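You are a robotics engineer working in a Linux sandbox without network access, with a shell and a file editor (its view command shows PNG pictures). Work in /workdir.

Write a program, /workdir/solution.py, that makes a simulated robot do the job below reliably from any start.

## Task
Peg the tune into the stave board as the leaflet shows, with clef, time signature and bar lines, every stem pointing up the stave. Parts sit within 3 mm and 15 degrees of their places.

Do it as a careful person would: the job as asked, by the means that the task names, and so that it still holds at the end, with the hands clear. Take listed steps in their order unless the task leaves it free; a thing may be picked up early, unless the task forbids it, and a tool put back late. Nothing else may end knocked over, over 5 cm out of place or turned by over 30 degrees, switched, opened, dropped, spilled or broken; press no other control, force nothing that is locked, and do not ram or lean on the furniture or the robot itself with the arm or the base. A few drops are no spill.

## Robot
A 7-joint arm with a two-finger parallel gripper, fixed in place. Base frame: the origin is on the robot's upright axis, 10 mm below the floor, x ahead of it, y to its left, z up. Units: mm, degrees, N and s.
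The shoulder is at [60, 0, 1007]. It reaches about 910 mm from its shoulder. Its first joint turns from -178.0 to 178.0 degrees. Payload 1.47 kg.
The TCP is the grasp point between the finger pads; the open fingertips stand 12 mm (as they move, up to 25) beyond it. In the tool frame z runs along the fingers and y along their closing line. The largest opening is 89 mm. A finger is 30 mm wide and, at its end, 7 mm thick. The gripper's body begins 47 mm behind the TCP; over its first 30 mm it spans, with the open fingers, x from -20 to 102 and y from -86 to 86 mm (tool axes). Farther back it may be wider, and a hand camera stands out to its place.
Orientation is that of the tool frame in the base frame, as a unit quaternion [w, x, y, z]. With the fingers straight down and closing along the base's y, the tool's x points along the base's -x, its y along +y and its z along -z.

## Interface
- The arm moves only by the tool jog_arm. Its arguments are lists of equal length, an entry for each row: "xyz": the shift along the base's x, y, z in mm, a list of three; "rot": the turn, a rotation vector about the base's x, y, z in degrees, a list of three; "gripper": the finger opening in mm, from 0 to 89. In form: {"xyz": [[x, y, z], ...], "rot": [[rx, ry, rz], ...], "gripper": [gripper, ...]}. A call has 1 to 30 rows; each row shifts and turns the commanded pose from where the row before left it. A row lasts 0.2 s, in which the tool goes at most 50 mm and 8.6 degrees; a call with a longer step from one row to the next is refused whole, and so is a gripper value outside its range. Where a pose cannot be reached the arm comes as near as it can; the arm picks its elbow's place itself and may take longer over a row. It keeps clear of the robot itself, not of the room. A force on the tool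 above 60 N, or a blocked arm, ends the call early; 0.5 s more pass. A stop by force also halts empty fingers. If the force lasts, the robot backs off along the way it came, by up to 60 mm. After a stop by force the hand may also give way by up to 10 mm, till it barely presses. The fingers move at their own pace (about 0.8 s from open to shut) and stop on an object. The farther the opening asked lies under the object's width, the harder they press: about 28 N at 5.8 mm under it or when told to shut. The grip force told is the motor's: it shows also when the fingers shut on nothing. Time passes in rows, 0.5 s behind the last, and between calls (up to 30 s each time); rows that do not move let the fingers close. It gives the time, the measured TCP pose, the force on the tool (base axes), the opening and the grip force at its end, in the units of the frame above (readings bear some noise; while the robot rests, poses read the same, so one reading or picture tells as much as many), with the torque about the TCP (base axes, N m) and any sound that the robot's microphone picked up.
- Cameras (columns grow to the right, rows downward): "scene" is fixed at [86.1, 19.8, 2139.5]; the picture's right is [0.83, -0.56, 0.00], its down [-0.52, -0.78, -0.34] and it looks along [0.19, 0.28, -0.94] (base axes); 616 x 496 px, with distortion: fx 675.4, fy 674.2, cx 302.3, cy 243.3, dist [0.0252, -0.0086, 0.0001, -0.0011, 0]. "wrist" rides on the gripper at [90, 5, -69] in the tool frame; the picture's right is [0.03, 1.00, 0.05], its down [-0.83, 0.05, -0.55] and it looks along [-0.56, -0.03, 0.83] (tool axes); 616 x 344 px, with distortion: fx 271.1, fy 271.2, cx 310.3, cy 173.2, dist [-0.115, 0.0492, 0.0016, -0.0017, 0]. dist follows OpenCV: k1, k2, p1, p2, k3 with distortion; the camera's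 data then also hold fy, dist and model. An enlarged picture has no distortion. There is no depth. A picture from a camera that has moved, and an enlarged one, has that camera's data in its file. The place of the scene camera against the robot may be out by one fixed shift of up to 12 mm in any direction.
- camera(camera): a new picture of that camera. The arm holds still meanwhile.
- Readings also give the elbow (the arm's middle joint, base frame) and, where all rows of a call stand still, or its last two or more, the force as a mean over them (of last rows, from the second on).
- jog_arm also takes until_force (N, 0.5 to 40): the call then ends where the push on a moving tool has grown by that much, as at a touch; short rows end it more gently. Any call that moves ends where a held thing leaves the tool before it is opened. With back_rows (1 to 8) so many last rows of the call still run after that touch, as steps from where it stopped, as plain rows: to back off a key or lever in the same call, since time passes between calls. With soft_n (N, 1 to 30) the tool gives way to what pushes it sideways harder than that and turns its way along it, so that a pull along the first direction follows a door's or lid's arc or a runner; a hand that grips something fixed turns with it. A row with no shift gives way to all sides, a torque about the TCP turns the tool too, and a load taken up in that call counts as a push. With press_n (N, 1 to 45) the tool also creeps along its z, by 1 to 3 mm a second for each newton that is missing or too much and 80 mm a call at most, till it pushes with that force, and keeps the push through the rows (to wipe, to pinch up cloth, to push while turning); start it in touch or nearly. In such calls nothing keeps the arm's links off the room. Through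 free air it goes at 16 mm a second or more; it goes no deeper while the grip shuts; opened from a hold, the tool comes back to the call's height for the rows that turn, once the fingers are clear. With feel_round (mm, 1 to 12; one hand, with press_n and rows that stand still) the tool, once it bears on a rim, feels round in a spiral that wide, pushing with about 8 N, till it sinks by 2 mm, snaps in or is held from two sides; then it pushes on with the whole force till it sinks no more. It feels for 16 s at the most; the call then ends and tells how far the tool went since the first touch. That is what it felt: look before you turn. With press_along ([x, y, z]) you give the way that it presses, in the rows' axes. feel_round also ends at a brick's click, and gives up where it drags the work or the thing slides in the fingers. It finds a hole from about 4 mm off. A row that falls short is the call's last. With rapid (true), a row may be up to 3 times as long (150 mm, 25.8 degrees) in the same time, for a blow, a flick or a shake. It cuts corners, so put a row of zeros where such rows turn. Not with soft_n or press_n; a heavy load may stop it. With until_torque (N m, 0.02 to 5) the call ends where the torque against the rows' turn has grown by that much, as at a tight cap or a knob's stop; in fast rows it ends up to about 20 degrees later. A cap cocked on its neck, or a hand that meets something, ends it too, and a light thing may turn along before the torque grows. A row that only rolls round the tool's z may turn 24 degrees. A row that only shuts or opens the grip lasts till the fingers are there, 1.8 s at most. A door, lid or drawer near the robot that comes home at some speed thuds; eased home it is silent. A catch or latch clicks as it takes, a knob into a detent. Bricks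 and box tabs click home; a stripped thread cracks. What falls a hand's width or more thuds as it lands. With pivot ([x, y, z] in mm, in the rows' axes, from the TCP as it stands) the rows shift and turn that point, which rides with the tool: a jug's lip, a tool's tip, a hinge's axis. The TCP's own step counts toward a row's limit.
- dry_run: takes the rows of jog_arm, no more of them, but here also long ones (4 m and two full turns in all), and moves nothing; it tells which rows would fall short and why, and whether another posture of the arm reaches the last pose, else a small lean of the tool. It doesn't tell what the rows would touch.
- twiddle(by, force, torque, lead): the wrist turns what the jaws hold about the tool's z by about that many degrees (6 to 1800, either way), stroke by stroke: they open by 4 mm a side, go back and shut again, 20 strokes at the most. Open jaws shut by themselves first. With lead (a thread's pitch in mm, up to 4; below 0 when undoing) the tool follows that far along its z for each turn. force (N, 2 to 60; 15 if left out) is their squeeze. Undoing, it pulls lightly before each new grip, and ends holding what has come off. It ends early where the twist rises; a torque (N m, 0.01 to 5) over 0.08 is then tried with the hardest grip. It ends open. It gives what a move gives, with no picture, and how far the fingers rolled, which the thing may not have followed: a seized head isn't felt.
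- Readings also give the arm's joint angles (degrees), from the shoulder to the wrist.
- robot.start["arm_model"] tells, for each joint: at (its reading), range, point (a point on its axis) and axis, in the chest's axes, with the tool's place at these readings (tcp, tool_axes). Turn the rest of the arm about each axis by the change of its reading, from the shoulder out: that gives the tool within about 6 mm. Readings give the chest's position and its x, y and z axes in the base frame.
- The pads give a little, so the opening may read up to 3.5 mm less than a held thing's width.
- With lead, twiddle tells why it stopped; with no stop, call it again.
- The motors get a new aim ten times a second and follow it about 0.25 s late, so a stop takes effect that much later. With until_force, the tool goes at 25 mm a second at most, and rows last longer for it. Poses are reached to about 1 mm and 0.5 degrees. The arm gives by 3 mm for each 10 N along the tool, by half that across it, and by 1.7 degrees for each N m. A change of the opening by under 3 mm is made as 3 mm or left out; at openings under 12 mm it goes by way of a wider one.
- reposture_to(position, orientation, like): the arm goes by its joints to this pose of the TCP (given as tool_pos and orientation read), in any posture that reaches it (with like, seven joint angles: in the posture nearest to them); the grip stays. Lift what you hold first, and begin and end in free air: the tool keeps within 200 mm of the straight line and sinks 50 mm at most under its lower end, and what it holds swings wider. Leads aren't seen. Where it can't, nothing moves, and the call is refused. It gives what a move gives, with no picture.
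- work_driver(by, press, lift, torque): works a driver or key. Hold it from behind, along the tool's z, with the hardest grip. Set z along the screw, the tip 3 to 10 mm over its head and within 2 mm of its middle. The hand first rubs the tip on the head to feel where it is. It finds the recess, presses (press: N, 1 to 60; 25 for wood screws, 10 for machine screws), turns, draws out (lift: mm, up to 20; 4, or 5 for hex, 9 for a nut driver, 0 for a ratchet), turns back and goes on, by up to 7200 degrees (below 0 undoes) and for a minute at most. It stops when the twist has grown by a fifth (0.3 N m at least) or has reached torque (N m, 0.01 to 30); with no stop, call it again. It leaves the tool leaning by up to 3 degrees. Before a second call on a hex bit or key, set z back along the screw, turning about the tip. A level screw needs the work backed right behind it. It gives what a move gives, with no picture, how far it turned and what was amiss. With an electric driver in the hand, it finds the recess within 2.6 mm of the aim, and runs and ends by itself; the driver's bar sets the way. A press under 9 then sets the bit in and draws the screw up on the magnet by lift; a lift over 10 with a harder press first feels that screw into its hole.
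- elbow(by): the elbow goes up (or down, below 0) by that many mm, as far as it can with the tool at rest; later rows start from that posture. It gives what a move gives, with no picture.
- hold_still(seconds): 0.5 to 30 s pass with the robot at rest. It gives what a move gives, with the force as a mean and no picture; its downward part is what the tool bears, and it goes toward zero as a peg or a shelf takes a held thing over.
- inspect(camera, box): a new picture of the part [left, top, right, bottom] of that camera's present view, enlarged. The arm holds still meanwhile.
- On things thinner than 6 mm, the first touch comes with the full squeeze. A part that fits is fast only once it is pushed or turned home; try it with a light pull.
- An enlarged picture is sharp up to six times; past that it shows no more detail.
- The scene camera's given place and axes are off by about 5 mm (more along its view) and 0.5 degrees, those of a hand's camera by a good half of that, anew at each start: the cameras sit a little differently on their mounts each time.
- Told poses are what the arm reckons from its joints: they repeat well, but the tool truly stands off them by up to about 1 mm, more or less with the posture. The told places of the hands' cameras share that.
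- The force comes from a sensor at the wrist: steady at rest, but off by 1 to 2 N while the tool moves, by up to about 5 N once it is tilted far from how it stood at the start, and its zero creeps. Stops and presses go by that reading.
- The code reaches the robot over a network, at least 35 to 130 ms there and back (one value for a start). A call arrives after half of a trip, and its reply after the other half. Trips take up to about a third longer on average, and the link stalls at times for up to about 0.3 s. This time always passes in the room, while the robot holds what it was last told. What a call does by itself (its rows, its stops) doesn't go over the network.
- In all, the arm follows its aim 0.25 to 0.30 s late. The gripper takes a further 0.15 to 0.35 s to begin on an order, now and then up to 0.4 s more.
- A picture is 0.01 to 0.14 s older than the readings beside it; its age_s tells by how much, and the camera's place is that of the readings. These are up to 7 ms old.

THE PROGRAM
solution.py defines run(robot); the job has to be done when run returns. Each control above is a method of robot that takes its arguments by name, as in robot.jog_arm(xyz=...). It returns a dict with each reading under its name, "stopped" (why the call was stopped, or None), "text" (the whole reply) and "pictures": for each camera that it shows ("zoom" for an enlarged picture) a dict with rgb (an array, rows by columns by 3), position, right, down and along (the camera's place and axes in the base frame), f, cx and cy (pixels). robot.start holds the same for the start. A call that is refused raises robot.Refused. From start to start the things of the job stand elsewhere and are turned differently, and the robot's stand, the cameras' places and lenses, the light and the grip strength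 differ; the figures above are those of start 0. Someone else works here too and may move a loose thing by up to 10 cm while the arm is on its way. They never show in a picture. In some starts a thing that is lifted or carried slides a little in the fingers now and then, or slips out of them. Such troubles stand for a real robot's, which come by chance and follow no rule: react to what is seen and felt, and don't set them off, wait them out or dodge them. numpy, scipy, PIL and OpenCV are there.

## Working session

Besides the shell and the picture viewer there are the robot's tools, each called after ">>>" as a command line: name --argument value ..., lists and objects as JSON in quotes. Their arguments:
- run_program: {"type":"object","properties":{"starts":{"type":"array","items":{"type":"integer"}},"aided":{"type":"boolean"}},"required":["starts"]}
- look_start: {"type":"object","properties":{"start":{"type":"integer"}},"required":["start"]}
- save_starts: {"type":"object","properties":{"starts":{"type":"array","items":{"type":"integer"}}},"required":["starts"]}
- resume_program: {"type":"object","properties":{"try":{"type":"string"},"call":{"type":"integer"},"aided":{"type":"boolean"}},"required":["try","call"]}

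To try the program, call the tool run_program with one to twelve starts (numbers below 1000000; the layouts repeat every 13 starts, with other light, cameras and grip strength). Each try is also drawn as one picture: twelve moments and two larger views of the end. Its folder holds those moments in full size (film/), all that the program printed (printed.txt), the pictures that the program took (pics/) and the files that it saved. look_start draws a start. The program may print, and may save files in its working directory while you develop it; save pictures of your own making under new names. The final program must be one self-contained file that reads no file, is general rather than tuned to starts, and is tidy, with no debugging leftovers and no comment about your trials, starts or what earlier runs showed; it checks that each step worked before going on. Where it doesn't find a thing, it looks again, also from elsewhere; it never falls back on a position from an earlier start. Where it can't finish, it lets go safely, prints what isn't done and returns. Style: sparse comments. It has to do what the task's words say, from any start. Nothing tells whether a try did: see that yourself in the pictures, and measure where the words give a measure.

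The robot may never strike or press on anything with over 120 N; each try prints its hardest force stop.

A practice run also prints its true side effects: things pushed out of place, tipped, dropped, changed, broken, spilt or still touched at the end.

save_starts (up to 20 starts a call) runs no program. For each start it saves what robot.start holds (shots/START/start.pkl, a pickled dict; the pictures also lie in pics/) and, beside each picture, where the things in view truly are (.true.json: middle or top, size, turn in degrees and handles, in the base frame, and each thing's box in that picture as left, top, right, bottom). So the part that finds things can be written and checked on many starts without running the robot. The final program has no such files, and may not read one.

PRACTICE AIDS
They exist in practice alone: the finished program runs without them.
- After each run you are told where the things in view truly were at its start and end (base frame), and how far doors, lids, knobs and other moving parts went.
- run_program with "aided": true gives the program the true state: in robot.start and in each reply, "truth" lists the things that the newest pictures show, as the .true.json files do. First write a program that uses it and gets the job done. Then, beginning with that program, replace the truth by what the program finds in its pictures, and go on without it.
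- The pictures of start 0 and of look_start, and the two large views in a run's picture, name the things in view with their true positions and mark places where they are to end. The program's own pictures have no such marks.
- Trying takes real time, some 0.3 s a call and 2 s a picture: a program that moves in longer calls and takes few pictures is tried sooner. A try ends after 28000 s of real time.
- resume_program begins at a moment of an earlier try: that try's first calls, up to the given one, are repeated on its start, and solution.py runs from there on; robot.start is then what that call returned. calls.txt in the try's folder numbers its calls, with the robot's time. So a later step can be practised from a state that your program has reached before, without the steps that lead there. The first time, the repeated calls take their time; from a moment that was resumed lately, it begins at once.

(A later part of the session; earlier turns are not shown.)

```bash
cd /workdir && cat src/e_bench.py src/f_stock.py
```

```text
# ---------------------------------------------------------------- moving and looking

CRUISE, HEADROOM, LANE = 52., 12., -100.


def patch(centre, radii):
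    return centre + np.insert(oval(radii, count=12), 2, 0, 1)


class Bench:
    """What is known of the table, and moving and looking safely above it."""

    def __init__(self, robot):
        self.arm = Arm(robot)
        self.home, self.scale = self.arm.pose, 1.
        self.cargo, self.skyline = np.zeros((0, 3)), HEAD_HEIGHT

    @property
    def furniture(self):
        return Furniture(self.scale)

    def room(self, poses, joints):
        """How far hand and forearm stay from the leaflet, which leans back behind the tray, and from the table."""
        hand = apply(poses, box_corners(hand_boxes(WIDE)[8:]))
        wrist = np.stack([joints[:, 5], joints[:, 6] - 97 * poses[:, :3, 2], (joints[:, 3] + joints[:, 5]) / 2], 1)

        def from_leaflet(points):
            return (np.array([0, 100 * self.scale, TABLE_TOP]) - points) @ direction(90, 180 - LEAFLET_SLOPE)

        return np.minimum.reduce([from_leaflet(hand).min(1), from_leaflet(wrist).min(1) - 70,
                                  wrist[..., 2].min(1) - 80])

    def strain(self, poses):
        strain, joints = self.arm.reach(poses)
        return np.where(self.room(poses, joints) > 5, strain, np.inf)

    def raised(self, poses, level=0):
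        """The poses, lifted till the hand and what it holds pass over all parts."""
        level = max(level, self.skyline + HEADROOM, 0 if len(self.cargo) else CRUISE)
        points = np.concatenate([box_corners(hand_boxes(WIDE, 0)), self.cargo])
        lowest = apply(poses, points)[..., 2].min(-1)
        return shifted(poses, np.multiply.outer(np.maximum(level - lowest, 0), Z))

    def check_hold(self):
        arm = self.arm
        if len(self.cargo) and (arm.gap < arm.opening + 1.2 or arm.state['finger_force'] < 3):
            raise Trouble('the part has left the fingers')

    def crossing(self, start, end):
        """A way between raised poses, clear of the leaflet and the robot. Parts stay back from the table's edge."""
        across = self.raised(self.arm.path(start, end))
        if len(self.cargo):
            ramp = 18 * np.minimum(np.arange(len(across)) + 1, np.arange(len(across))[::-1])
            outside = LANE * self.scale - apply(across, self.cargo)[..., 1].mean(1)
            across = shifted(across, np.outer(np.clip(outside, 0, ramp), Y))
        bow, options = np.sin(np.linspace(0, np.pi, len(across) + 1)[1:]), []
        for depth in (0, -60, 60, -120, 120, -180):
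            route = shifted(across, np.outer(bow, depth * Y))
            strain, joints = self.arm.reach(route)
            options.append((100 * (self.room(route, joints) < 0).sum() + np.isinf(strain[:-1]).sum(), route))
            if options[-1][0] == 0:
                break
        return min(options, key=lambda option: option[0])[1]

    def travel(self, goal):
        """Goes up, across and down to a pose."""
        arm = self.arm
        start, end = self.raised(arm.pose), self.raised(goal)
        arm.follow(np.concatenate([arm.path(arm.pose, start, 25), [start], self.crossing(start, end)]), rest=1)
        self.check_hold()
        if arm.miss(end) > 6:
            high = self.raised(arm.pose, 130)
            free = shifted(high, (LANE - high[1, 3]) * Y)
            arm.follow(np.array([high, free]))
            arm.swing(np.array([free, shifted(free, 100 * Z), frame(tool_turn(90, 0 * X), (0, LANE, 200))]))
            arm.follow(self.crossing(arm.pose, self.raised(goal, 130)))
            arm.move(end, rest=1)
        arm.lift_elbow()
        if arm.miss(end) < 6 and end[2, 3] > goal[2, 3]:
            arm.move(goal, 10, until_force=8)
        self.check_hold()
        if arm.miss(goal) > 6:
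            raise Trouble('the arm did not get to its goal')

    def look(self, points, offset, yaw=None):
        """A picture of the points, from about this offset from their middle or as near to it as the arm gets."""
        arm = self.arm
        target = (points.min(0) + points.max(0)) / 2
        inward = unit((apply(inverse(arm.world), arm.kinematics.points[0]) - target) * (1, 1, 0))
        detours = np.array([(0, 0), (0, 40), (60, 0), (-50, 0), (-60, 70), (-110, 0), (130, 30), (220, 40),
                            (330, 40)]) @ (inward, Z)
        yaws = yaw_and_lean(arm.pose[:3, :3])[0] + np.arange(0, 360, 30) if yaw is None else yaw + np.arange(-30, 31, 15)
        detours, yaws = np.repeat(detours, len(yaws), 0), np.tile(yaws, len(detours))
        sight = unit(arm.lens.rays(arm.lens.size * (0.5, 0.31)))
        upright = rot(unit(np.cross(sight, Z)) * angle_between(sight, Z))
        offsets = offset + detours
        turns = tool_turn(yaws, unit(np.cross(Z, offsets)) * angle_between(Z, offsets)[:, None]) @ upright
        poses = self.raised(frame(turns, target + offsets - turns @ arm.lens.eye))
        costs = self.strain(poses) + norm(detours) / 35
        if yaw is None:
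            costs += norm(rotvec(turns @ arm.pose[:3, :3].T)) / 120 + angle_between(turns[:, :, 2], -Z) / 150
        else:
            costs += np.abs(yaws - yaw) / 10
        if not np.isfinite(costs.min()):
            raise Trouble('there is no viewpoint within reach')
        arm.opening = WIDE
        self.travel(poses[costs.argmin()])
        return arm.picture(around=points)

    def find_tray(self):
        """Places the working frame roughly, from a picture of each camera."""
        arm = self.arm
        arm.world = np.eye(4)
        scene = arm.picture('scene')
        heights = np.arange(580, 830, 60.)
        rough, quality = match_tray(scene, scene.eye[2] - heights)
        if quality < 0.35:
            raise Trouble('the tray is not in the picture')
        arm.world = rough
        above = frame(tool_turn(90, 30 * X), (0, -110, 350))
        arm.follow(np.concatenate([arm.path(arm.pose, self.raised(arm.pose, 300)),
                                   arm.path(self.raised(arm.pose, 300), above)]), rest=1)
        arm.world = np.eye(4)
        wrist = arm.picture()
        near, quality = match_tray(wrist, (wrist.eye[2] - rough[2, 3]) * np.array([0.8, 0.87, 0.94, 1.02, 1.1]))
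        if quality < 0.5:
            raise Trouble('the hand camera does not see the tray')
        # A tray of nominal size seems as far from each camera as the true one, divided by the kit's scale.
        self.scale = (scene.eye[2] - wrist.eye[2]) / (scene.eye[2] - rough[2, 3] - wrist.eye[2] + near[2, 3])
        arm.world = frame(near[:3, :3], wrist.eye + self.scale * (near[:3, 3] - wrist.eye))

    def calibrate(self):
        """Measures the board and the hand camera's mounting from the board's holes, seen with many hand turns."""
        arm = self.arm
        views, sightings, error = [], [], np.inf
        for x, yaw, side, zenith, distance in ((0, 90, 180, 8, 400), (-150, 90, 0, 35, 240), (-150, 20, 180, 28, 230),
                                               (-20, -10, 0, 33, 210), (0, 50, 90, 28, 220), (150, 10, 180, 24, 230),
                                               (150, 90, 0, 22, 200), (150, 160, 180, 28, 230), (20, 190, 0, 33, 210),
                                               (-150, 170, 180, 24, 230), (0, 130, -90, 28, 220), (0, 90, 180, 34, 250)):
            view = self.look(patch((x, -20, 0), distance * (0.27 if views else 0.35)),
                             distance * direction(yaw + side, zenith), yaw)
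            dots, pixels = find_dots(view, self.scale, 25 if len(views) < 2 else 12)
            if len(dots) < 14:
                continue
            views.append(view)
            sightings.append((dots, pixels))
            if len(views) >= 2:
                arm.world, self.scale, arm.mount, error = adjust_board(views, sightings, arm.world, self.scale)
            else:
                offset = (view.on_level(pixels, 0) - DOTS[dots] * self.scale).mean(0)
                arm.world = arm.world @ frame(at=offset)
        if len(views) < 7 or error > 0.3:
            raise Trouble("the board's holes were not found")

    def find_board(self):
        """Sets the working frame. The arm first clears the scene camera's view, in another way at each attempt."""
        arm = self.arm
        for swing in (0, 25, -25):
            arm.world = np.eye(4)
            aside = frame(rot(swing * Z)) @ self.home
            if arm.miss(aside) > 10:
                arm.move(shifted(arm.pose, max(aside[2, 3] - arm.pose[2, 3], 0) * Z))
                arm.move(aside, rest=1)
            with contextlib.suppress(Trouble):
                self.find_tray()
                return self.calibrate()
        raise Trouble('the stave board was not found')

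    def follow_board(self):
        """Moves the working frame along with the tray, which slides easily; returns the old frame in the new."""
        before, known, seen = self.arm.world, [], []
        for x in (130, 0, -130):
            view = self.look(patch((x, -20, 0), 75), 290 * Z - 0.1 * x * X, 90)
            dots, pixels = find_dots(view, self.scale, 20)
            known.append(DOTS[dots] * self.scale)
            seen.append(view.on_level(pixels, 0))
        error = np.inf
        if min(map(len, known)) >= 10:
            known, seen = np.concatenate(known), np.concatenate(seen)
            turn = rot(np.angle(np.vdot(*[(dots - dots.mean(0)) @ (1, 1j, 0) for dots in (known, seen)]), True) * Z)
            slide = frame(turn, seen.mean(0) - turn @ known.mean(0))
            self.arm.world, error = before @ slide, np.median(norm(apply(slide, known) - seen))
        if error > 0.7:
            self.find_board()
        return inverse(self.arm.world) @ before


# ---------------------------------------------------------------- keeping track of the parts

CONVINCING = {'quarter': 0.56, 'half': 0.6, 'whole': 0.62, 'clef': 0.6, 'time': 0.64, 'bar': 0.52}


class Part:
    """A part where it was last seen, with the count of its moves and the tool's poses in those that failed."""

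    def __init__(self, shape, pose):
        self.shape, self.pose, self.moves, self.snags = shape, pose, 0, []
        self.remeasured = False

    @property
    def boxes(self):
        return placed(self.pose, self.shape.boxes)

    @property
    def middle(self):
        return apply(self.pose, self.shape.middle)

    @property
    def top(self):
        return apply(self.pose, self.shape.vertices)[:, 2].max()

    @property
    def hulls(self):
        return [apply(self.pose, solid.vertices + np.sign(solid.vertices - solid.vertices.mean(0)))
                for solid in self.shape.solids]

    @property
    def leans(self):
        """Whether it is a note that balances on its peg and its stem."""
        return self.shape.kind in NOTES and 0.7 < self.pose[2, 2] < 0.99

    @property
    def overturned(self):
        return self.pose[2, 2] < -0.65

    def gap_to(self, others):
        return clearance(self.boxes[None], np.zeros((1, 1, 3)), all_boxes(others), 30)[0, 0]


def all_boxes(parts):
    return np.concatenate([part.boxes for part in parts] + [np.zeros((0, 4, 3))])


class Stock:
    """The parts that have been found, and the search for the others."""

    def __init__(self, bench, kinds):
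        self.bench, self.wanted, self.parts, self.earlier = bench, Counter(kinds), [], {}
        self.shapes = {kind: Shape(kind, bench.scale) for kind in CONVINCING}

    @property
    def missing(self):
        return self.wanted - Counter(part.shape.kind for part in self.parts)

    def others(self, part):
        return [other for other in self.parts if other is not part]

    def unexplained(self, view):
        return view.without([hull for part in self.parts for hull in part.hulls])

    def circle(self, near, first=90):
        """Close views of a place from three sides."""
        views = []
        for azimuth in first + np.array([0, 120, 240, 60, 180]):
            if len(views) < 3:
                with contextlib.suppress(Trouble):
                    views.append(self.bench.look(patch(near, 62), 230 * direction(azimuth, 27)))
        return views

    def recognise(self, views, near, kinds, spread, unusual):
        """The part that explains the views best, and by how much its fit is better than needed."""
        pictures, fits = [Edges(self.unexplained(view)) for view in views], {}
        for kind in kinds if len(views) > 1 else ():
            shape = self.shapes[kind]
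            evidence, share, pose = fit_part(shape, pictures, near, spread if kind in NOTES else 1.5 * spread + 18,
                                             self.bench.furniture, unusual)
            if kind in NOTES and (ring_contrast(shape, pose, pictures) > 0.4) != (kind in RINGED):
                continue
            if evidence > 3:
                fits[kind] = share - CONVINCING[kind], Part(shape, pose)
        if 'half' in fits and 'whole' in fits and norm(fits['half'][1].middle - fits['whole'][1].middle) < 8:
            half = fits['half'][1]
            stem = agreement(half.shape, half.pose, pictures, self.bench.furniture, half.shape.owner == 1)[0]
            del fits['whole' if stem > 0.4 else 'half']
        return max(fits.values(), key=lambda fit: fit[0], default=(-1, None))

    def examine(self, near, kinds, spread=14, unusual=False):
        """Looks at a place, and again from elsewhere if in doubt; notes and returns the part that lies there."""
        views = self.circle(near)
        margin, part = self.recognise(views, near, kinds, spread, False)
        if margin < 0.05 and (unusual or margin > -0.1):
            margin, part = max((margin, part), self.recognise(views, near, kinds, spread, True), key=lambda f: f[0])
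        if margin > -0.1 and (margin < 0.05 or norm(part.middle - near) > 22):
            near, views = part.middle, self.circle(part.middle, 30)
            margin, part = max((self.recognise(views, near, kinds, 10, odd) for odd in (False, True)),
                               key=lambda fit: fit[0])
        if margin < 0:
            return None
        twins = [other for other in self.parts if norm(other.middle - part.middle) < 10]
        if twins:
            self.parts = [other for other in self.parts if other not in twins]
            return self.examine(part.middle, {*kinds, *(twin.shape.kind for twin in twins)}, 14, True)
        self.parts.append(part)
        return part

    def relocate(self, part):
        """Measures a part anew, and forgets it if it is no longer near its place."""
        self.parts.remove(part)
        near = np.minimum(part.middle, (np.inf, np.inf, self.bench.furniture.floor(part.middle) + 8))
        found = self.examine(near, NOTES if part.shape.kind in NOTES else [part.shape.kind], 24, True)
        if found and found.shape is part.shape:
            found.moves, found.snags, found.remeasured = part.moves, part.snags, True

    def follow_board(self):
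        change = self.bench.follow_board()
        for part in self.parts:
            if self.bench.furniture.floor(part.middle) < TABLE_TOP * self.bench.scale + 1:
                part.pose = change @ part.pose

    def review(self):
        """Measures all parts once more, neighbours together."""
        self.follow_board()
        furniture = self.bench.furniture
        unchecked = sorted(self.parts, key=lambda part: part.middle[0])
        while unchecked:
            group = [part for part in unchecked if norm(part.middle - unchecked[0].middle) < 72]
            unchecked = [part for part in unchecked if part not in group]
            centre = np.mean([apply(part.pose, part.shape.points).mean(0) for part in group], 0)
            pictures = [Edges(view) for view in self.circle(centre)]
            for part in group if pictures else ():
                part.pose = refine_pose(part.shape, part.pose, pictures, furniture)
                share = agreement(part.shape, part.pose, pictures, furniture)[0]
                if part in self.parts and share < max(CONVINCING[part.shape.kind], 0.62):
                    self.relocate(part)

    def survey(self, thorough):
        """Views of the whole table, by the places that they show."""
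        views = {}
        columns = (-540, -370, -190, 0, 190, 370, 540) if thorough else (-450, -290, -100, 100, 290, 450)
        for row, y in enumerate((60, -90, -230) if thorough else (5, -185)):
            for x in columns[::(-1) ** row]:
                with contextlib.suppress(Trouble):
                    views[x, y] = self.bench.look(patch((x, y, -20), (215, 115)), 340 * Z - 0.15 * x * X, 90)
        return views

    def visit(self, pairs, least, spread):
        """Examines the places where the views show something that is not accounted for."""
        places, scores = find_blobs([(self.unexplained(view), earlier) for view, earlier in pairs], self.bench.scale)
        for place in places[scores > least][:12 + 2 * sum(self.missing.values())]:
            spot = spans([[place - (1, 1, 12), place + (1, 1, 12)]])
            if self.missing and clearance(spot[None], np.zeros((1, 1, 3)), all_boxes(self.parts), 3) > 2:
                self.examine(place, NOTES + tuple(set(self.missing) & set(BLOCKS)), spread, spread > 14)

    def search(self, thorough=False):
        """Looks for missing parts where the table has changed, at the blocks' seats and wherever something lies."""
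        if not self.missing:
            return
        views = self.survey(thorough)
        self.visit([(view, self.earlier[key]) for key, view in views.items() if key in self.earlier], 0.2, 24)
        for seat in self.bench.furniture.seats:
            vacant = all(norm(part.middle - seat) > 20 for part in self.parts)
            if vacant and set(self.missing) & set(BLOCKS) and (thorough or seat[2] < 0):
                self.examine(seat + 4 * Z, BLOCKS, 14, thorough)
        for least, spread in ((0.4, 14), (0.2 if thorough else 0.3, 24)):
            self.visit([(view, None) for view in views.values()], least, spread)
        if not self.missing and not thorough:
            self.earlier = {key: self.unexplained(view) for key, view in views.items()}
```

```bash
cd /workdir && cat src/d_arm.py src/g_plan.py
```

```text
# ---------------------------------------------------------------- the arm

WIDE = 89.
FINGER_HALF = 15.3
STILL = [0, 0, 0], [0, 0, 0]


def fingertip(opening):
    """How far the fingertips stand beyond the TCP; they swing on 55 mm links."""
    return np.sqrt(55 ** 2 - (opening / 2 - 9) ** 2) - 30


def hand_boxes(opening, shut=None):
    """Boxes round the hand in the tool frame; the fingers' boxes take in their way from `opening` to `shut`."""
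    shut = opening if shut is None else shut
    inner, outer, tip = shut / 2, opening / 2, fingertip(np.clip(18, shut, opening))
    side = [((-FINGER_HALF, inner, tip - 50), (FINGER_HALF, outer + 7, tip)),
            ((-FINGER_HALF, inner, tip - 52), (FINGER_HALF, outer + 13, tip - 17)),
            ((-FINGER_HALF, inner + 2, tip - 64), (FINGER_HALF, outer + 26, tip - 46)),
            ((-20, inner / 2, -90), (20, outer + 42, tip - 58))]
    boxes = [box for low, high in side
             for box in ((low, high), ((low[0], -high[1], low[2]), (high[0], -low[1], high[2])))]
    return np.array(boxes + [((-39, -56, -150), (39, 56, -66)), ((78, -11, -100), (116, 21, -60)),
                             ((39, -4, -150), (108, 14, -88)), ((-48, -62, -205), (48, 62, -150))], float)


def hand_body(opening, shut=None):
    """The hand's boxes by centres and half edges; two slanting ones at the end stand for the fingers' taper."""
    taper = np.array([(0, opening / 2 + 13, fingertip(opening) - 23), FINGER_HALF * X, 3.5 * Y, (0, -9.5, 23)])
    return np.concatenate([spans(hand_boxes(opening, shut)), [taper, taper * (1, -1, 1)]])


def box_corners(boxes):
    return np.array([corner for box in boxes for corner in itertools.product(*zip(*box))])


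def hand_distance(one, other):
    marks = np.array([25 * Z, 25 * Z + 30 * X, -75 * Z])
    return norm(apply(one, marks) - apply(other, marks)).max(-1)


def tool_turn(yaw, lean):
    """The downward tool with its camera towards `yaw`, then turned by the level rotation vector `lean`."""
    return rot(lean) @ rot(np.multiply.outer(yaw, Z)) @ DOWN


def yaw_and_lean(turn):
    lean = unit(np.cross(-Z, turn[..., 2])) * angle_between(-Z, turn[..., 2])[..., None]
    return heading((rot(-lean) @ turn)[..., 0]), lean


class Kinematics:
    def __init__(self, start):
        model, chest = start['arm_model'], np.array(start['chest position'])
        self.zero = np.array(model['at'])
        self.points = np.array(model['point']) + chest
        self.axes = unit(np.array(model['axis']))
        self.tool = frame(np.array(model['tool_axes']).T, model['tcp'] + chest)
        self.low, self.high = (np.array(model['range']) + (8, -8)).T
        self.low[1:4], self.high[2] = (-35, -45, 40), 45

    def forward(self, joints):
        chain, points, axes = frame(at=np.zeros((len(joints), 3))), [], []
        for point, axis, angle in zip(self.points, self.axes, (joints - self.zero).T):
            points.append(apply(chain, point[None])[:, 0])
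            axes.append(chain[:, :3, :3] @ axis)
            turn = rot(np.outer(angle, axis))
            chain = chain @ frame(turn, point - turn @ point)
        return chain @ self.tool, np.stack(points, 1), np.stack(axes, 1)

    def bearing(self, poses):
        return heading(poses[..., :3, 3] - 245 * poses[..., :3, 2] - self.points[0])

    def solve(self, poses):
        """Elbow-up joint angles for poses in the base frame, the joints' places, and which poses are reached."""
        joints = np.tile([0., 25, 0, 95, 0, 65, 0], (len(poses), 1))
        joints[:, 0] = self.bearing(poses)
        joints[:, 6] = wrap(joints[:, 0] - yaw_and_lean(poses[:, :3, :3])[0])
        ease = np.array([1, 1, 0.25, 1, 1, 1, 1])
        for _ in range(22):
            tool, points, axes = self.forward(joints)
            error = np.hstack([(poses[:, :3, 3] - tool[:, :3, 3]) / 300,
                               np.radians(rotvec(poses[:, :3, :3] @ tool[:, :3, :3].transpose(0, 2, 1)))])
            effect = np.concatenate([np.cross(axes, tool[:, None, :3, 3] - points) / 300, axes], 2) * ease[:, None]
            step = effect @ np.linalg.solve(effect.transpose(0, 2, 1) @ effect + 0.002 * np.eye(6), error[..., None])
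            step = np.degrees(step[..., 0]) * ease
            step *= np.minimum(1, 20 / (np.abs(step).max(1, keepdims=True) + 1e-9))
            joints = np.clip(joints + step, self.low, self.high)
        reached = (norm(error) < 0.004) & (norm((points[:, 5] - points[:, 0])[:, :2]) > 150)
        return joints, points, reached & (np.abs(joints[:, 4]) < 110)


class Arm:
    """The robot's controls, in the working frame `world`."""

    def __init__(self, robot):
        self.robot, self.state = robot, robot.start
        self.world, self.mount = np.eye(4), np.eye(4)
        self.opening = WIDE
        self.kinematics = Kinematics(robot.start)
        self.lens = View(robot.start['pictures']['wrist'], self.pose)
        self.lag = np.zeros(3)

    @property
    def pose(self):
        w, x, y, z = self.state['orientation']
        return inverse(self.world) @ frame(Rotation.from_quat([x, y, z, w]).as_matrix(), self.state['tool_pos'])

    @property
    def gap(self):
        return self.state['finger_gap']

    @property
    def force(self):
        return np.array(self.state['contact_force']) @ self.world[:3, :3]

    def miss(self, goal):
        return hand_distance(self.pose, goal)

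    def reach(self, poses):
        """The strain of each pose (infinite where it is out of reach) and the joints' places."""
        joints, points, reached = self.kinematics.solve(self.world @ poses)
        strain = np.maximum([(-22 - joints[:, 1]) / 12, (60 - joints[:, 3]) / 25, (np.abs(joints[:, 4]) - 60) / 40,
                             (25 - joints[:, 5]) / 25, (np.abs(joints[:, 6]) - 115) / 40], 0).sum(0)
        return np.where(reached, strain, np.inf), apply(inverse(self.world), points)

    def path(self, start, goal, step=45.):
        """Poses from start to goal, turning the way that keeps the last joint off its stops."""
        ends = self.world @ np.array([start, goal])
        yaws, leans = yaw_and_lean(ends[:, :3, :3])
        bearings = self.kinematics.bearing(ends)
        swing = wrap(yaws[1] - yaws[0])
        if abs(swing) > 5 or abs(bearings[1] - bearings[0]) > 5:
            swing = np.diff(bearings + wrap(yaws - bearings))[0]
        turning = np.hypot(1.1 * swing, 1.1 * norm(leans[1] - leans[0]))
        share = np.linspace(0, 1, int(max(norm(goal[:3, 3] - start[:3, 3]) / step, turning / 8)) + 2)[1:]
        turns = tool_turn(yaws[0] + share * swing, leans[0] + np.outer(share, leans[1] - leans[0]))
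        return inverse(self.world) @ frame(turns, ends[0, :3, 3] + np.outer(share, ends[1, :3, 3] - ends[0, :3, 3]))

    def follow(self, poses, rest=0, **options):
        """Runs through the poses; tells whether it got through them without a stop.

        Rows add to the commanded pose, which lies `lag` from the measured one.
        """
        poses = np.concatenate([[shifted(self.world @ self.pose, self.lag)], self.world @ poses])
        rows = []
        for before, after in zip(poses, poses[1:]):
            shift, turn = after[:3, 3] - before[:3, 3], rotvec(after[:3, :3] @ before[:3, :3].T)
            count = int(max(norm(shift) / 49, norm(turn) / 8.4)) + 1
            rows += [((shift / count).round(4).tolist(), (turn / count).round(4).tolist())] * count
        done = self.jog(rows + [STILL] * rest, **options)
        miss = poses[-1, :3, 3] - self.state['tool_pos']
        self.lag = 0.5 * miss * (done and norm(miss) < 4)
        return done

    def jog(self, rows, **options):
        for first in range(0, len(rows), 30):
            shifts, turns = zip(*rows[first:first + 30])
            self.state = self.robot.jog_arm(xyz=list(shifts), rot=list(turns),
                                            gripper=[float(self.opening)] * len(shifts), **options)
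            if self.state['stopped']:
                return False
        return True

    def move(self, goal, step=45., rest=0, **options):
        return self.follow(self.path(self.pose, goal, step), rest, **options)

    def settle(self, goal, tolerance=0.7):
        for _ in range(3):
            close = norm(apply(self.pose, 25 * Z) - apply(goal, 25 * Z)) < tolerance
            if close or not self.move(goal, 3, rest=1, until_force=4):
                break

    def grip(self, opening):
        self.opening = float(np.clip(opening, 0, WIDE))
        self.jog([STILL] * 3)

    def press(self, force, **options):
        """Presses straight down; tells how far the tool sank."""
        before = self.pose[2, 3]
        self.jog([STILL] * 6, press_n=force, press_along=[0, 0, -1], **options)
        self.lag = np.zeros(3)
        return before - self.pose[2, 3]

    def lift_elbow(self):
        wanted = self.kinematics.solve(self.world @ self.pose[None])[1][0, 3]
        now = self.kinematics.forward(np.array([self.state['joint angles']]))[1][0, 3]
        if wanted[2] - now[2] > 25:
            with contextlib.suppress(self.robot.Refused):
                self.state = self.robot.elbow(by=float(wanted[2] - now[2]))

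    def swing(self, goals):
        """Goes by the joints to the first of these poses that there is a way to, ending with the elbow up."""
        poses = self.world @ goals
        for pose, joints in zip(poses, self.kinematics.solve(poses)[0]):
            x, y, z, w = Rotation.from_matrix(pose[:3, :3]).as_quat()
            with contextlib.suppress(self.robot.Refused):
                self.state = self.robot.reposture_to(position=pose[:3, 3].tolist(), orientation=[w, x, y, z],
                                                     like=joints.tolist())
                self.lag = np.zeros(3)
                return

    def picture(self, camera='wrist', around=None):
        """A picture, enlarged round the given points, with the fingers masked out."""
        if around is None:
            picture = self.robot.camera(camera=camera)['pictures'][camera]
        else:
            pixels = self.lens.project(apply(inverse(self.pose), around))
            size = self.lens.size
            half = size / 2 * np.clip((np.ptp(pixels, axis=0) / size).max(), 1 / 6, 0.95)
            middle = np.clip((pixels.min(0) + pixels.max(0)) / 2, half, size - half)
            box = np.round([*(middle - half), *(middle + half)]).astype(int).tolist()
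            picture = self.robot.inspect(camera=camera, box=box)['pictures']['zoom']
        if camera != 'wrist':
            return View(picture, self.world)
        fingers = [apply(self.pose, box_corners([box + [[-0.8], [0.8]]])) for box in hand_boxes(self.gap)[:8]]
        return View(picture, self.world, self.mount).without(fingers)


# ---------------------------------------------------------------- choosing grasps

BACK = 30.
RESTING_TILTS = {'clef': (36, 90, 105), 'time': (90, 105), 'bar': (90, 125)}


def opening_for(width):
    return np.clip(width + 7, 12.5, WIDE)


def slant_cost(tilt):
    return 0.015 * tilt + np.maximum(tilt - 52, 0) ** 2 / 120


class Grips:
    """All ways to hold a shape: turns of the tool, each with many places of the TCP and their merits."""

    def __init__(self, shape):
        size, body, flank = shape.size, frame(at=shape.middle), frame(rot(90 * Y), shape.middle)
        if shape.kind in NOTES:
            axis = shifted(flank, -shape.peg_length / 2 * Z)
            families = [self.family(body, size, 10, shape.limbs, 0),
                        self.family(axis, np.array([size[2] + shape.peg_length, 8, 8]), 180, shape.limbs[:-1], 1.5)]
        else:
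            families = [self.family(body, size, 90 if size[1] < WIDE - 4 else 180, shape.limbs, 0),
                        self.family(flank, size[::-1], 180, shape.limbs, 0)]
            families += [self.family(shifted(body, end * (size[1] / 2 - 8) * Y), size - (size[1] - 16) * Y, 180,
                                     shape.limbs, 4) for end in (-1, 1)]
        for index in range(-len(shape.pegs), 0):
            peg, rest = shape.boxes[index], np.delete(shape.boxes, index, 0)
            families.append(self.family(frame(at=peg[0]), 2 * peg[1:].sum(0), 30, rest, 3))
        if shape.kind in STEMMED:
            stem = shape.limbs[0]
            families += [self.family(frame(rot(roll * Y), stem[0] + 5 * Y), 2 * stem[1:].sum(0) - 10 * Y, 180,
                                     shape.body, 2) for roll in (0, 90)]
        self.turns, self.places, self.widths, self.hands, self.merits = map(np.concatenate, zip(*families))

    @staticmethod
    def family(handle, size, step, obstacles, handicap):
        """Grasps that close across a handle's z, every `step` degrees round it; with small steps it is round."""
        rounded = step < 90
        angles = list(itertools.product(range(90, 450, step), range(0, 360, 5)))
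        turns = Rotation.from_euler('ZY', angles, degrees=True).as_matrix() @ DOWN
        closing = turns[:, :, 1]
        sideways = np.cross(Z, closing)
        if rounded:
            stretch = rot(HEAD_SLANT * Z) * size / 2
            contact = unit(closing @ stretch) @ stretch.T
            widths, skew = 2 * (contact * closing).sum(1), angle_between(contact, closing)
            across = np.outer((contact * sideways).sum(1), (-1, 1))
        else:
            widths, skew = np.abs(closing) @ size, np.zeros(len(turns))
            across = np.outer(np.abs(sideways) @ size, np.linspace(-0.48, 0.48, 25))
        lateral, depth, _ = grid(np.arange(-15, 15.1, 1.5), np.arange(-3.75, 8.3, 0.75), 0).reshape(-1, 3).T
        places = (lateral[:, None] * turns[:, None, :, 0]
                  + (depth - fingertip(widths)[:, None])[..., None] * turns[:, None, :, 2])
        heights = np.outer(np.linspace(-0.46, 0.46, 12) * size[2], Z)
        holds, bites = np.zeros((2,) + places.shape[:2])
        for index, turn in enumerate(turns):
            spots = (np.outer(across[index], sideways[index])[:, None] + heights) @ turn
            inside = np.minimum(depth - spots[..., 2:], FINGER_HALF - np.abs(spots[..., :1] - lateral))
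            covered = np.clip(inside / 1.2, 0, 1)
            holds[index] = (covered.min(0).mean(0) * size[2] if rounded else
                            0.7 * np.sqrt(covered.mean((0, 1)) * np.ptp(across[index]) * size[2]))
            bites[index] = inside.max((0, 1))
        turns, places = handle[:3, :3] @ turns, apply(handle, places)
        hands = np.array([hand_body(opening_for(width), width) for width in widths])
        # The pads may lie along the stem, so the part itself is tested against fingers that stand a little off.
        slack = placed(frame(turns), np.array([hand_body(opening_for(width), width + 4) for width in widths]))
        gaps = clearance(slack, places, obstacles, 2)
        merits = (np.minimum(holds, 8.5) + 0.15 * holds - 0.1 * skew[:, None] - 0.04 * np.abs(lateral)
                  - 1.5 * (2 - gaps) - 2.5 * np.maximum(3.2 - bites, 0) * (not rounded) - handicap)
        return turns, places, widths, hands, np.where((holds > 3.5) & (gaps > 0.8), merits, -np.inf)


class Transfer:
    """A part's way to a target pose: the tool's pose on the part, and how far above the target it is let go."""

    def __init__(self, merit=-np.inf, grip=None, width=0., target=None, short=0., seated=False):
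        self.merit, self.grip, self.width = merit, grip, width
        self.target, self.short, self.seated = target, short, seated

    @property
    def into_board(self):
        return self.seated and self.target[2, 3] == 0


class Planner:
    """Rates the grasps of one part where it lies, and finds the best of them for given targets."""

    def __init__(self, bench, part, grips, others, daring=0.):
        self.bench, self.part, self.grips, self.daring = bench, part, grips, daring
        self.loose = all_boxes(others)
        turns = part.pose[:3, :3] @ grips.turns
        level = np.abs(turns[:, 2, 1]) < (0.5 if part.shape.kind in NOTES else 0.88)
        index = np.flatnonzero(level & (angle_between(turns[..., 2], -Z) < 67))
        merits = grips.merits[index] - self.crowding(part.pose, index, grips.places[index], True)
        merits -= 3 * (clearance(part.boxes[None], np.outer(range(6, 50, 4), Z)[None], self.loose, 0).min() < -1)
        keep = np.isfinite(merits.max(1))
        self.index, self.merits = index[keep], merits[keep]
        if keep.any():
            tools = part.pose @ frame(grips.turns[self.index], grips.places[self.index, self.merits.argmax(1)])
            self.merits -= self.effort(tools)[:, None]

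    def crowding(self, poses, index, places, picking):
        """The cost of how near the hand comes to the furniture and the other parts."""
        hands = placed(poses @ frame(self.grips.turns[index]), self.grips.hands[index])
        shifts = places @ np.swapaxes(poses[..., :3, :3], -1, -2)
        fixed = self.bench.furniture.boxes
        hard = clearance(hands[:, :-2], shifts, fixed, 2)
        soft = np.minimum(clearance(hands, shifts, self.loose, 4), 2 * clearance(hands[:, -2:], shifts, fixed, 2))
        cost = 1.5 * (2 - hard) + 0.6 * (4 - soft)
        return np.where((hard > 0.8) & (soft > 1 - self.daring * picking), cost, np.inf)

    def effort(self, tools):
        both = np.concatenate([tools, self.bench.raised(tools @ frame(at=-BACK * Z))])
        cost = self.bench.strain(both).reshape(2, -1).max(0) + slant_cost(angle_between(tools[:, :3, 2], -Z))
        return cost + 1.5 * sum(hand_distance(tools, snag) < 18 for snag in self.part.snags)

    def best(self, targets, costs, seated):
        """The best transfer to one of these poses, which differ only in place and heading."""
        grips, shape = self.grips, self.part.shape
        if not len(targets) or not len(self.index):
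            return Transfer()
        up = targets[0, 2, :3]
        boxes = placed(frame(grips.turns[self.index]), grips.hands[self.index][:, :8]) @ up
        lowest = (boxes[..., 0] - np.abs(boxes[..., 1:]).sum(2)).min(1)[:, None] + grips.places[self.index] @ up
        shorts = np.maximum(1.2 + (0 if seated else (shape.vertices @ up).min()) - lowest, 0)
        merits = self.merits - 0.06 * shorts ** 2 - 0.1 * shorts
        merits[shorts > (shape.peg_length - 2 if seated else 5)] = -np.inf
        tilts = angle_between(grips.turns[self.index, :, 2], -up)
        ranks = np.where(tilts < 67, merits.max(1) - slant_cost(tilts), -np.inf)
        rows = np.argsort(-ranks)[:min(np.isfinite(ranks).sum(), 6000 // len(targets), 400)]
        if not len(rows):
            return Transfer()
        columns = np.argsort(-merits[rows], 1)[:, :max(200 // len(targets), 3)]
        which = np.repeat(np.arange(len(targets)), len(rows))
        rows, columns = np.tile(rows, len(targets))[:, None], np.tile(columns, (len(targets), 1))
        index, shorts = self.index[rows[:, 0]], shorts[rows, columns]
        places = grips.places[index[:, None], columns]
        merits = merits[rows, columns] - np.reshape(costs, (-1, 1))[which]
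        merits -= self.crowding(targets[which], index, places + shorts[..., None] * up, False)
        each, column = np.arange(len(merits)), merits.argmax(1)
        merits, shorts, holds = merits[each, column], shorts[each, column], frame(grips.turns[index],
                                                                                  places[each, column])
        hopes = merits - slant_cost(tilts[rows[:, 0]])
        result = Transfer()
        for batch in np.array_split(np.argsort(-hopes), len(hopes) // 200 + 1):
            if not hopes[batch[0]] > result.merit + 0.2:
                break
            tools = shifted(targets[which[batch]] @ holds[batch], np.outer(shorts[batch], Z))
            totals = merits[batch] - self.effort(tools)
            if totals.max() > result.merit:
                k = batch[totals.argmax()]
                result = Transfer(totals.max(), holds[k], grips.widths[index[k]], targets[which[k]], shorts[k], seated)
        return result

    def roomy(self, targets, next_turns, opening, count):
        """The targets that leave most room round the part and for the hand that is to take it next, with costs."""
        shape, still = self.part.shape, np.zeros((len(targets), 1, 3))
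        middles = apply(targets, shape.middle[None])[:, 0]
        tools = frame(next_turns, middles - fingertip(opening) * next_turns[:, :, 2])
        room = clearance(placed(targets, shape.boxes), still, self.loose, 25)[:, 0]
        reach = clearance(placed(tools, hand_body(opening)), still, self.loose, 12)[:, 0]
        costs = (25 - room) / 15 + (12 - reach) / 4 + norm(middles - self.part.middle) / 500
        costs += np.minimum(self.bench.strain(tools), 5)
        order = np.argsort(costs)
        order = order[room[order] > 5][:count]
        return targets[order], costs[order] - costs[order].min(initial=5)

    def to_spare_seat(self):
        """Stands the part up in the rack or in a holder."""
        shape, scale = self.part.shape, self.bench.scale
        if shape.kind in NOTES:
            seats, yaws = RACK_HOLES, range(0, 360, 20)
        else:
            seats, yaws = HOLDERS, (0, 180)
        targets = np.array([frame(rot(yaw * Z), seat * scale) for seat in seats for yaw in yaws])
        next_turns = np.tile(tool_turn(90, 10 * X), (len(targets), 1, 1))
        targets, costs = self.roomy(targets, next_turns, shape.size[0] + 12, 108)
        return self.best(targets, costs + (1 - targets[:, 0, 0]) * (shape.kind in GLYPHS), True)

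    def lying(self, up, spots, cost=0):
        """The best way to lay the part on the rack with this side up and its top face at one of these spots."""
        shape = self.part.shape
        side = unit(np.cross(up, Z) + 1e-6 * Y)
        turn = np.array([np.cross(side, up), side, up])
        vertices = shape.vertices @ turn.T
        foot = (vertices[:, 0].max(), (vertices[:, 1].min() + vertices[:, 1].max()) / 2, vertices[:, 2].min())
        places = np.array([frame(rot(yaw * Z), np.array([x, y, RACK_TOP]) * shape.scale) for x, y, yaw in spots])
        facing = places[:, :3, 0]
        next_turns = tool_turn(heading(-facing), 55 * np.cross(Z, facing))
        opening = 34 if shape.kind in NOTES else WIDE
        targets, costs = self.roomy(places @ frame(turn, -np.array(foot)), next_turns, opening, 20)
        return self.best(targets, costs + cost, False)

    def on_side(self, zeniths, spots):
        """The best way to lay a note on its side, where it should roll as little as may be."""
        if self.part.shape.kind in STEMMED:
            costs = {180: 0, 145: 1.4, 110: 2.8, -17: 6.5}
        else:
            costs = {110: 0, 290: 0, 70: 1.6, 150: 1.6, 250: 1.6, 330: 1.6}
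        return max((self.lying(direction(azimuth, zenith), spots, cost) for azimuth, cost in costs.items()
                    for zenith in zeniths), key=lambda transfer: transfer.merit)

    def to_rack_top(self):
        """Ways to lay the part on the rack, at whose edges a slanting hand can reach well round it."""
        kind, up = self.part.shape.kind, self.part.pose[2, :3]
        across = [(x, -170, yaw) for x in range(-279, 280, 62) for yaw in (0, 180)]
        if kind in BLOCKS:
            for tilt, azimuth in itertools.product(RESTING_TILTS[kind], (0, 180)):
                yield self.lying(direction(azimuth, tilt), across)
        elif self.part.overturned:
            yield self.on_side((95, 112), across)
        else:
            side = 1 if self.part.middle[0] > 0 else -1
            yield from (self.on_side([90], [(355 * end, -170, 90 - 90 * end)]) for end in (side, -side))
            yield self.on_side([90], [(x, -210, -90) for x in range(-295, 296, 59)])
        yield self.lying(up, [(x, -170, yaw) for x in range(-217, 218, 62) for yaw in range(0, 360, 45)], 4)
```

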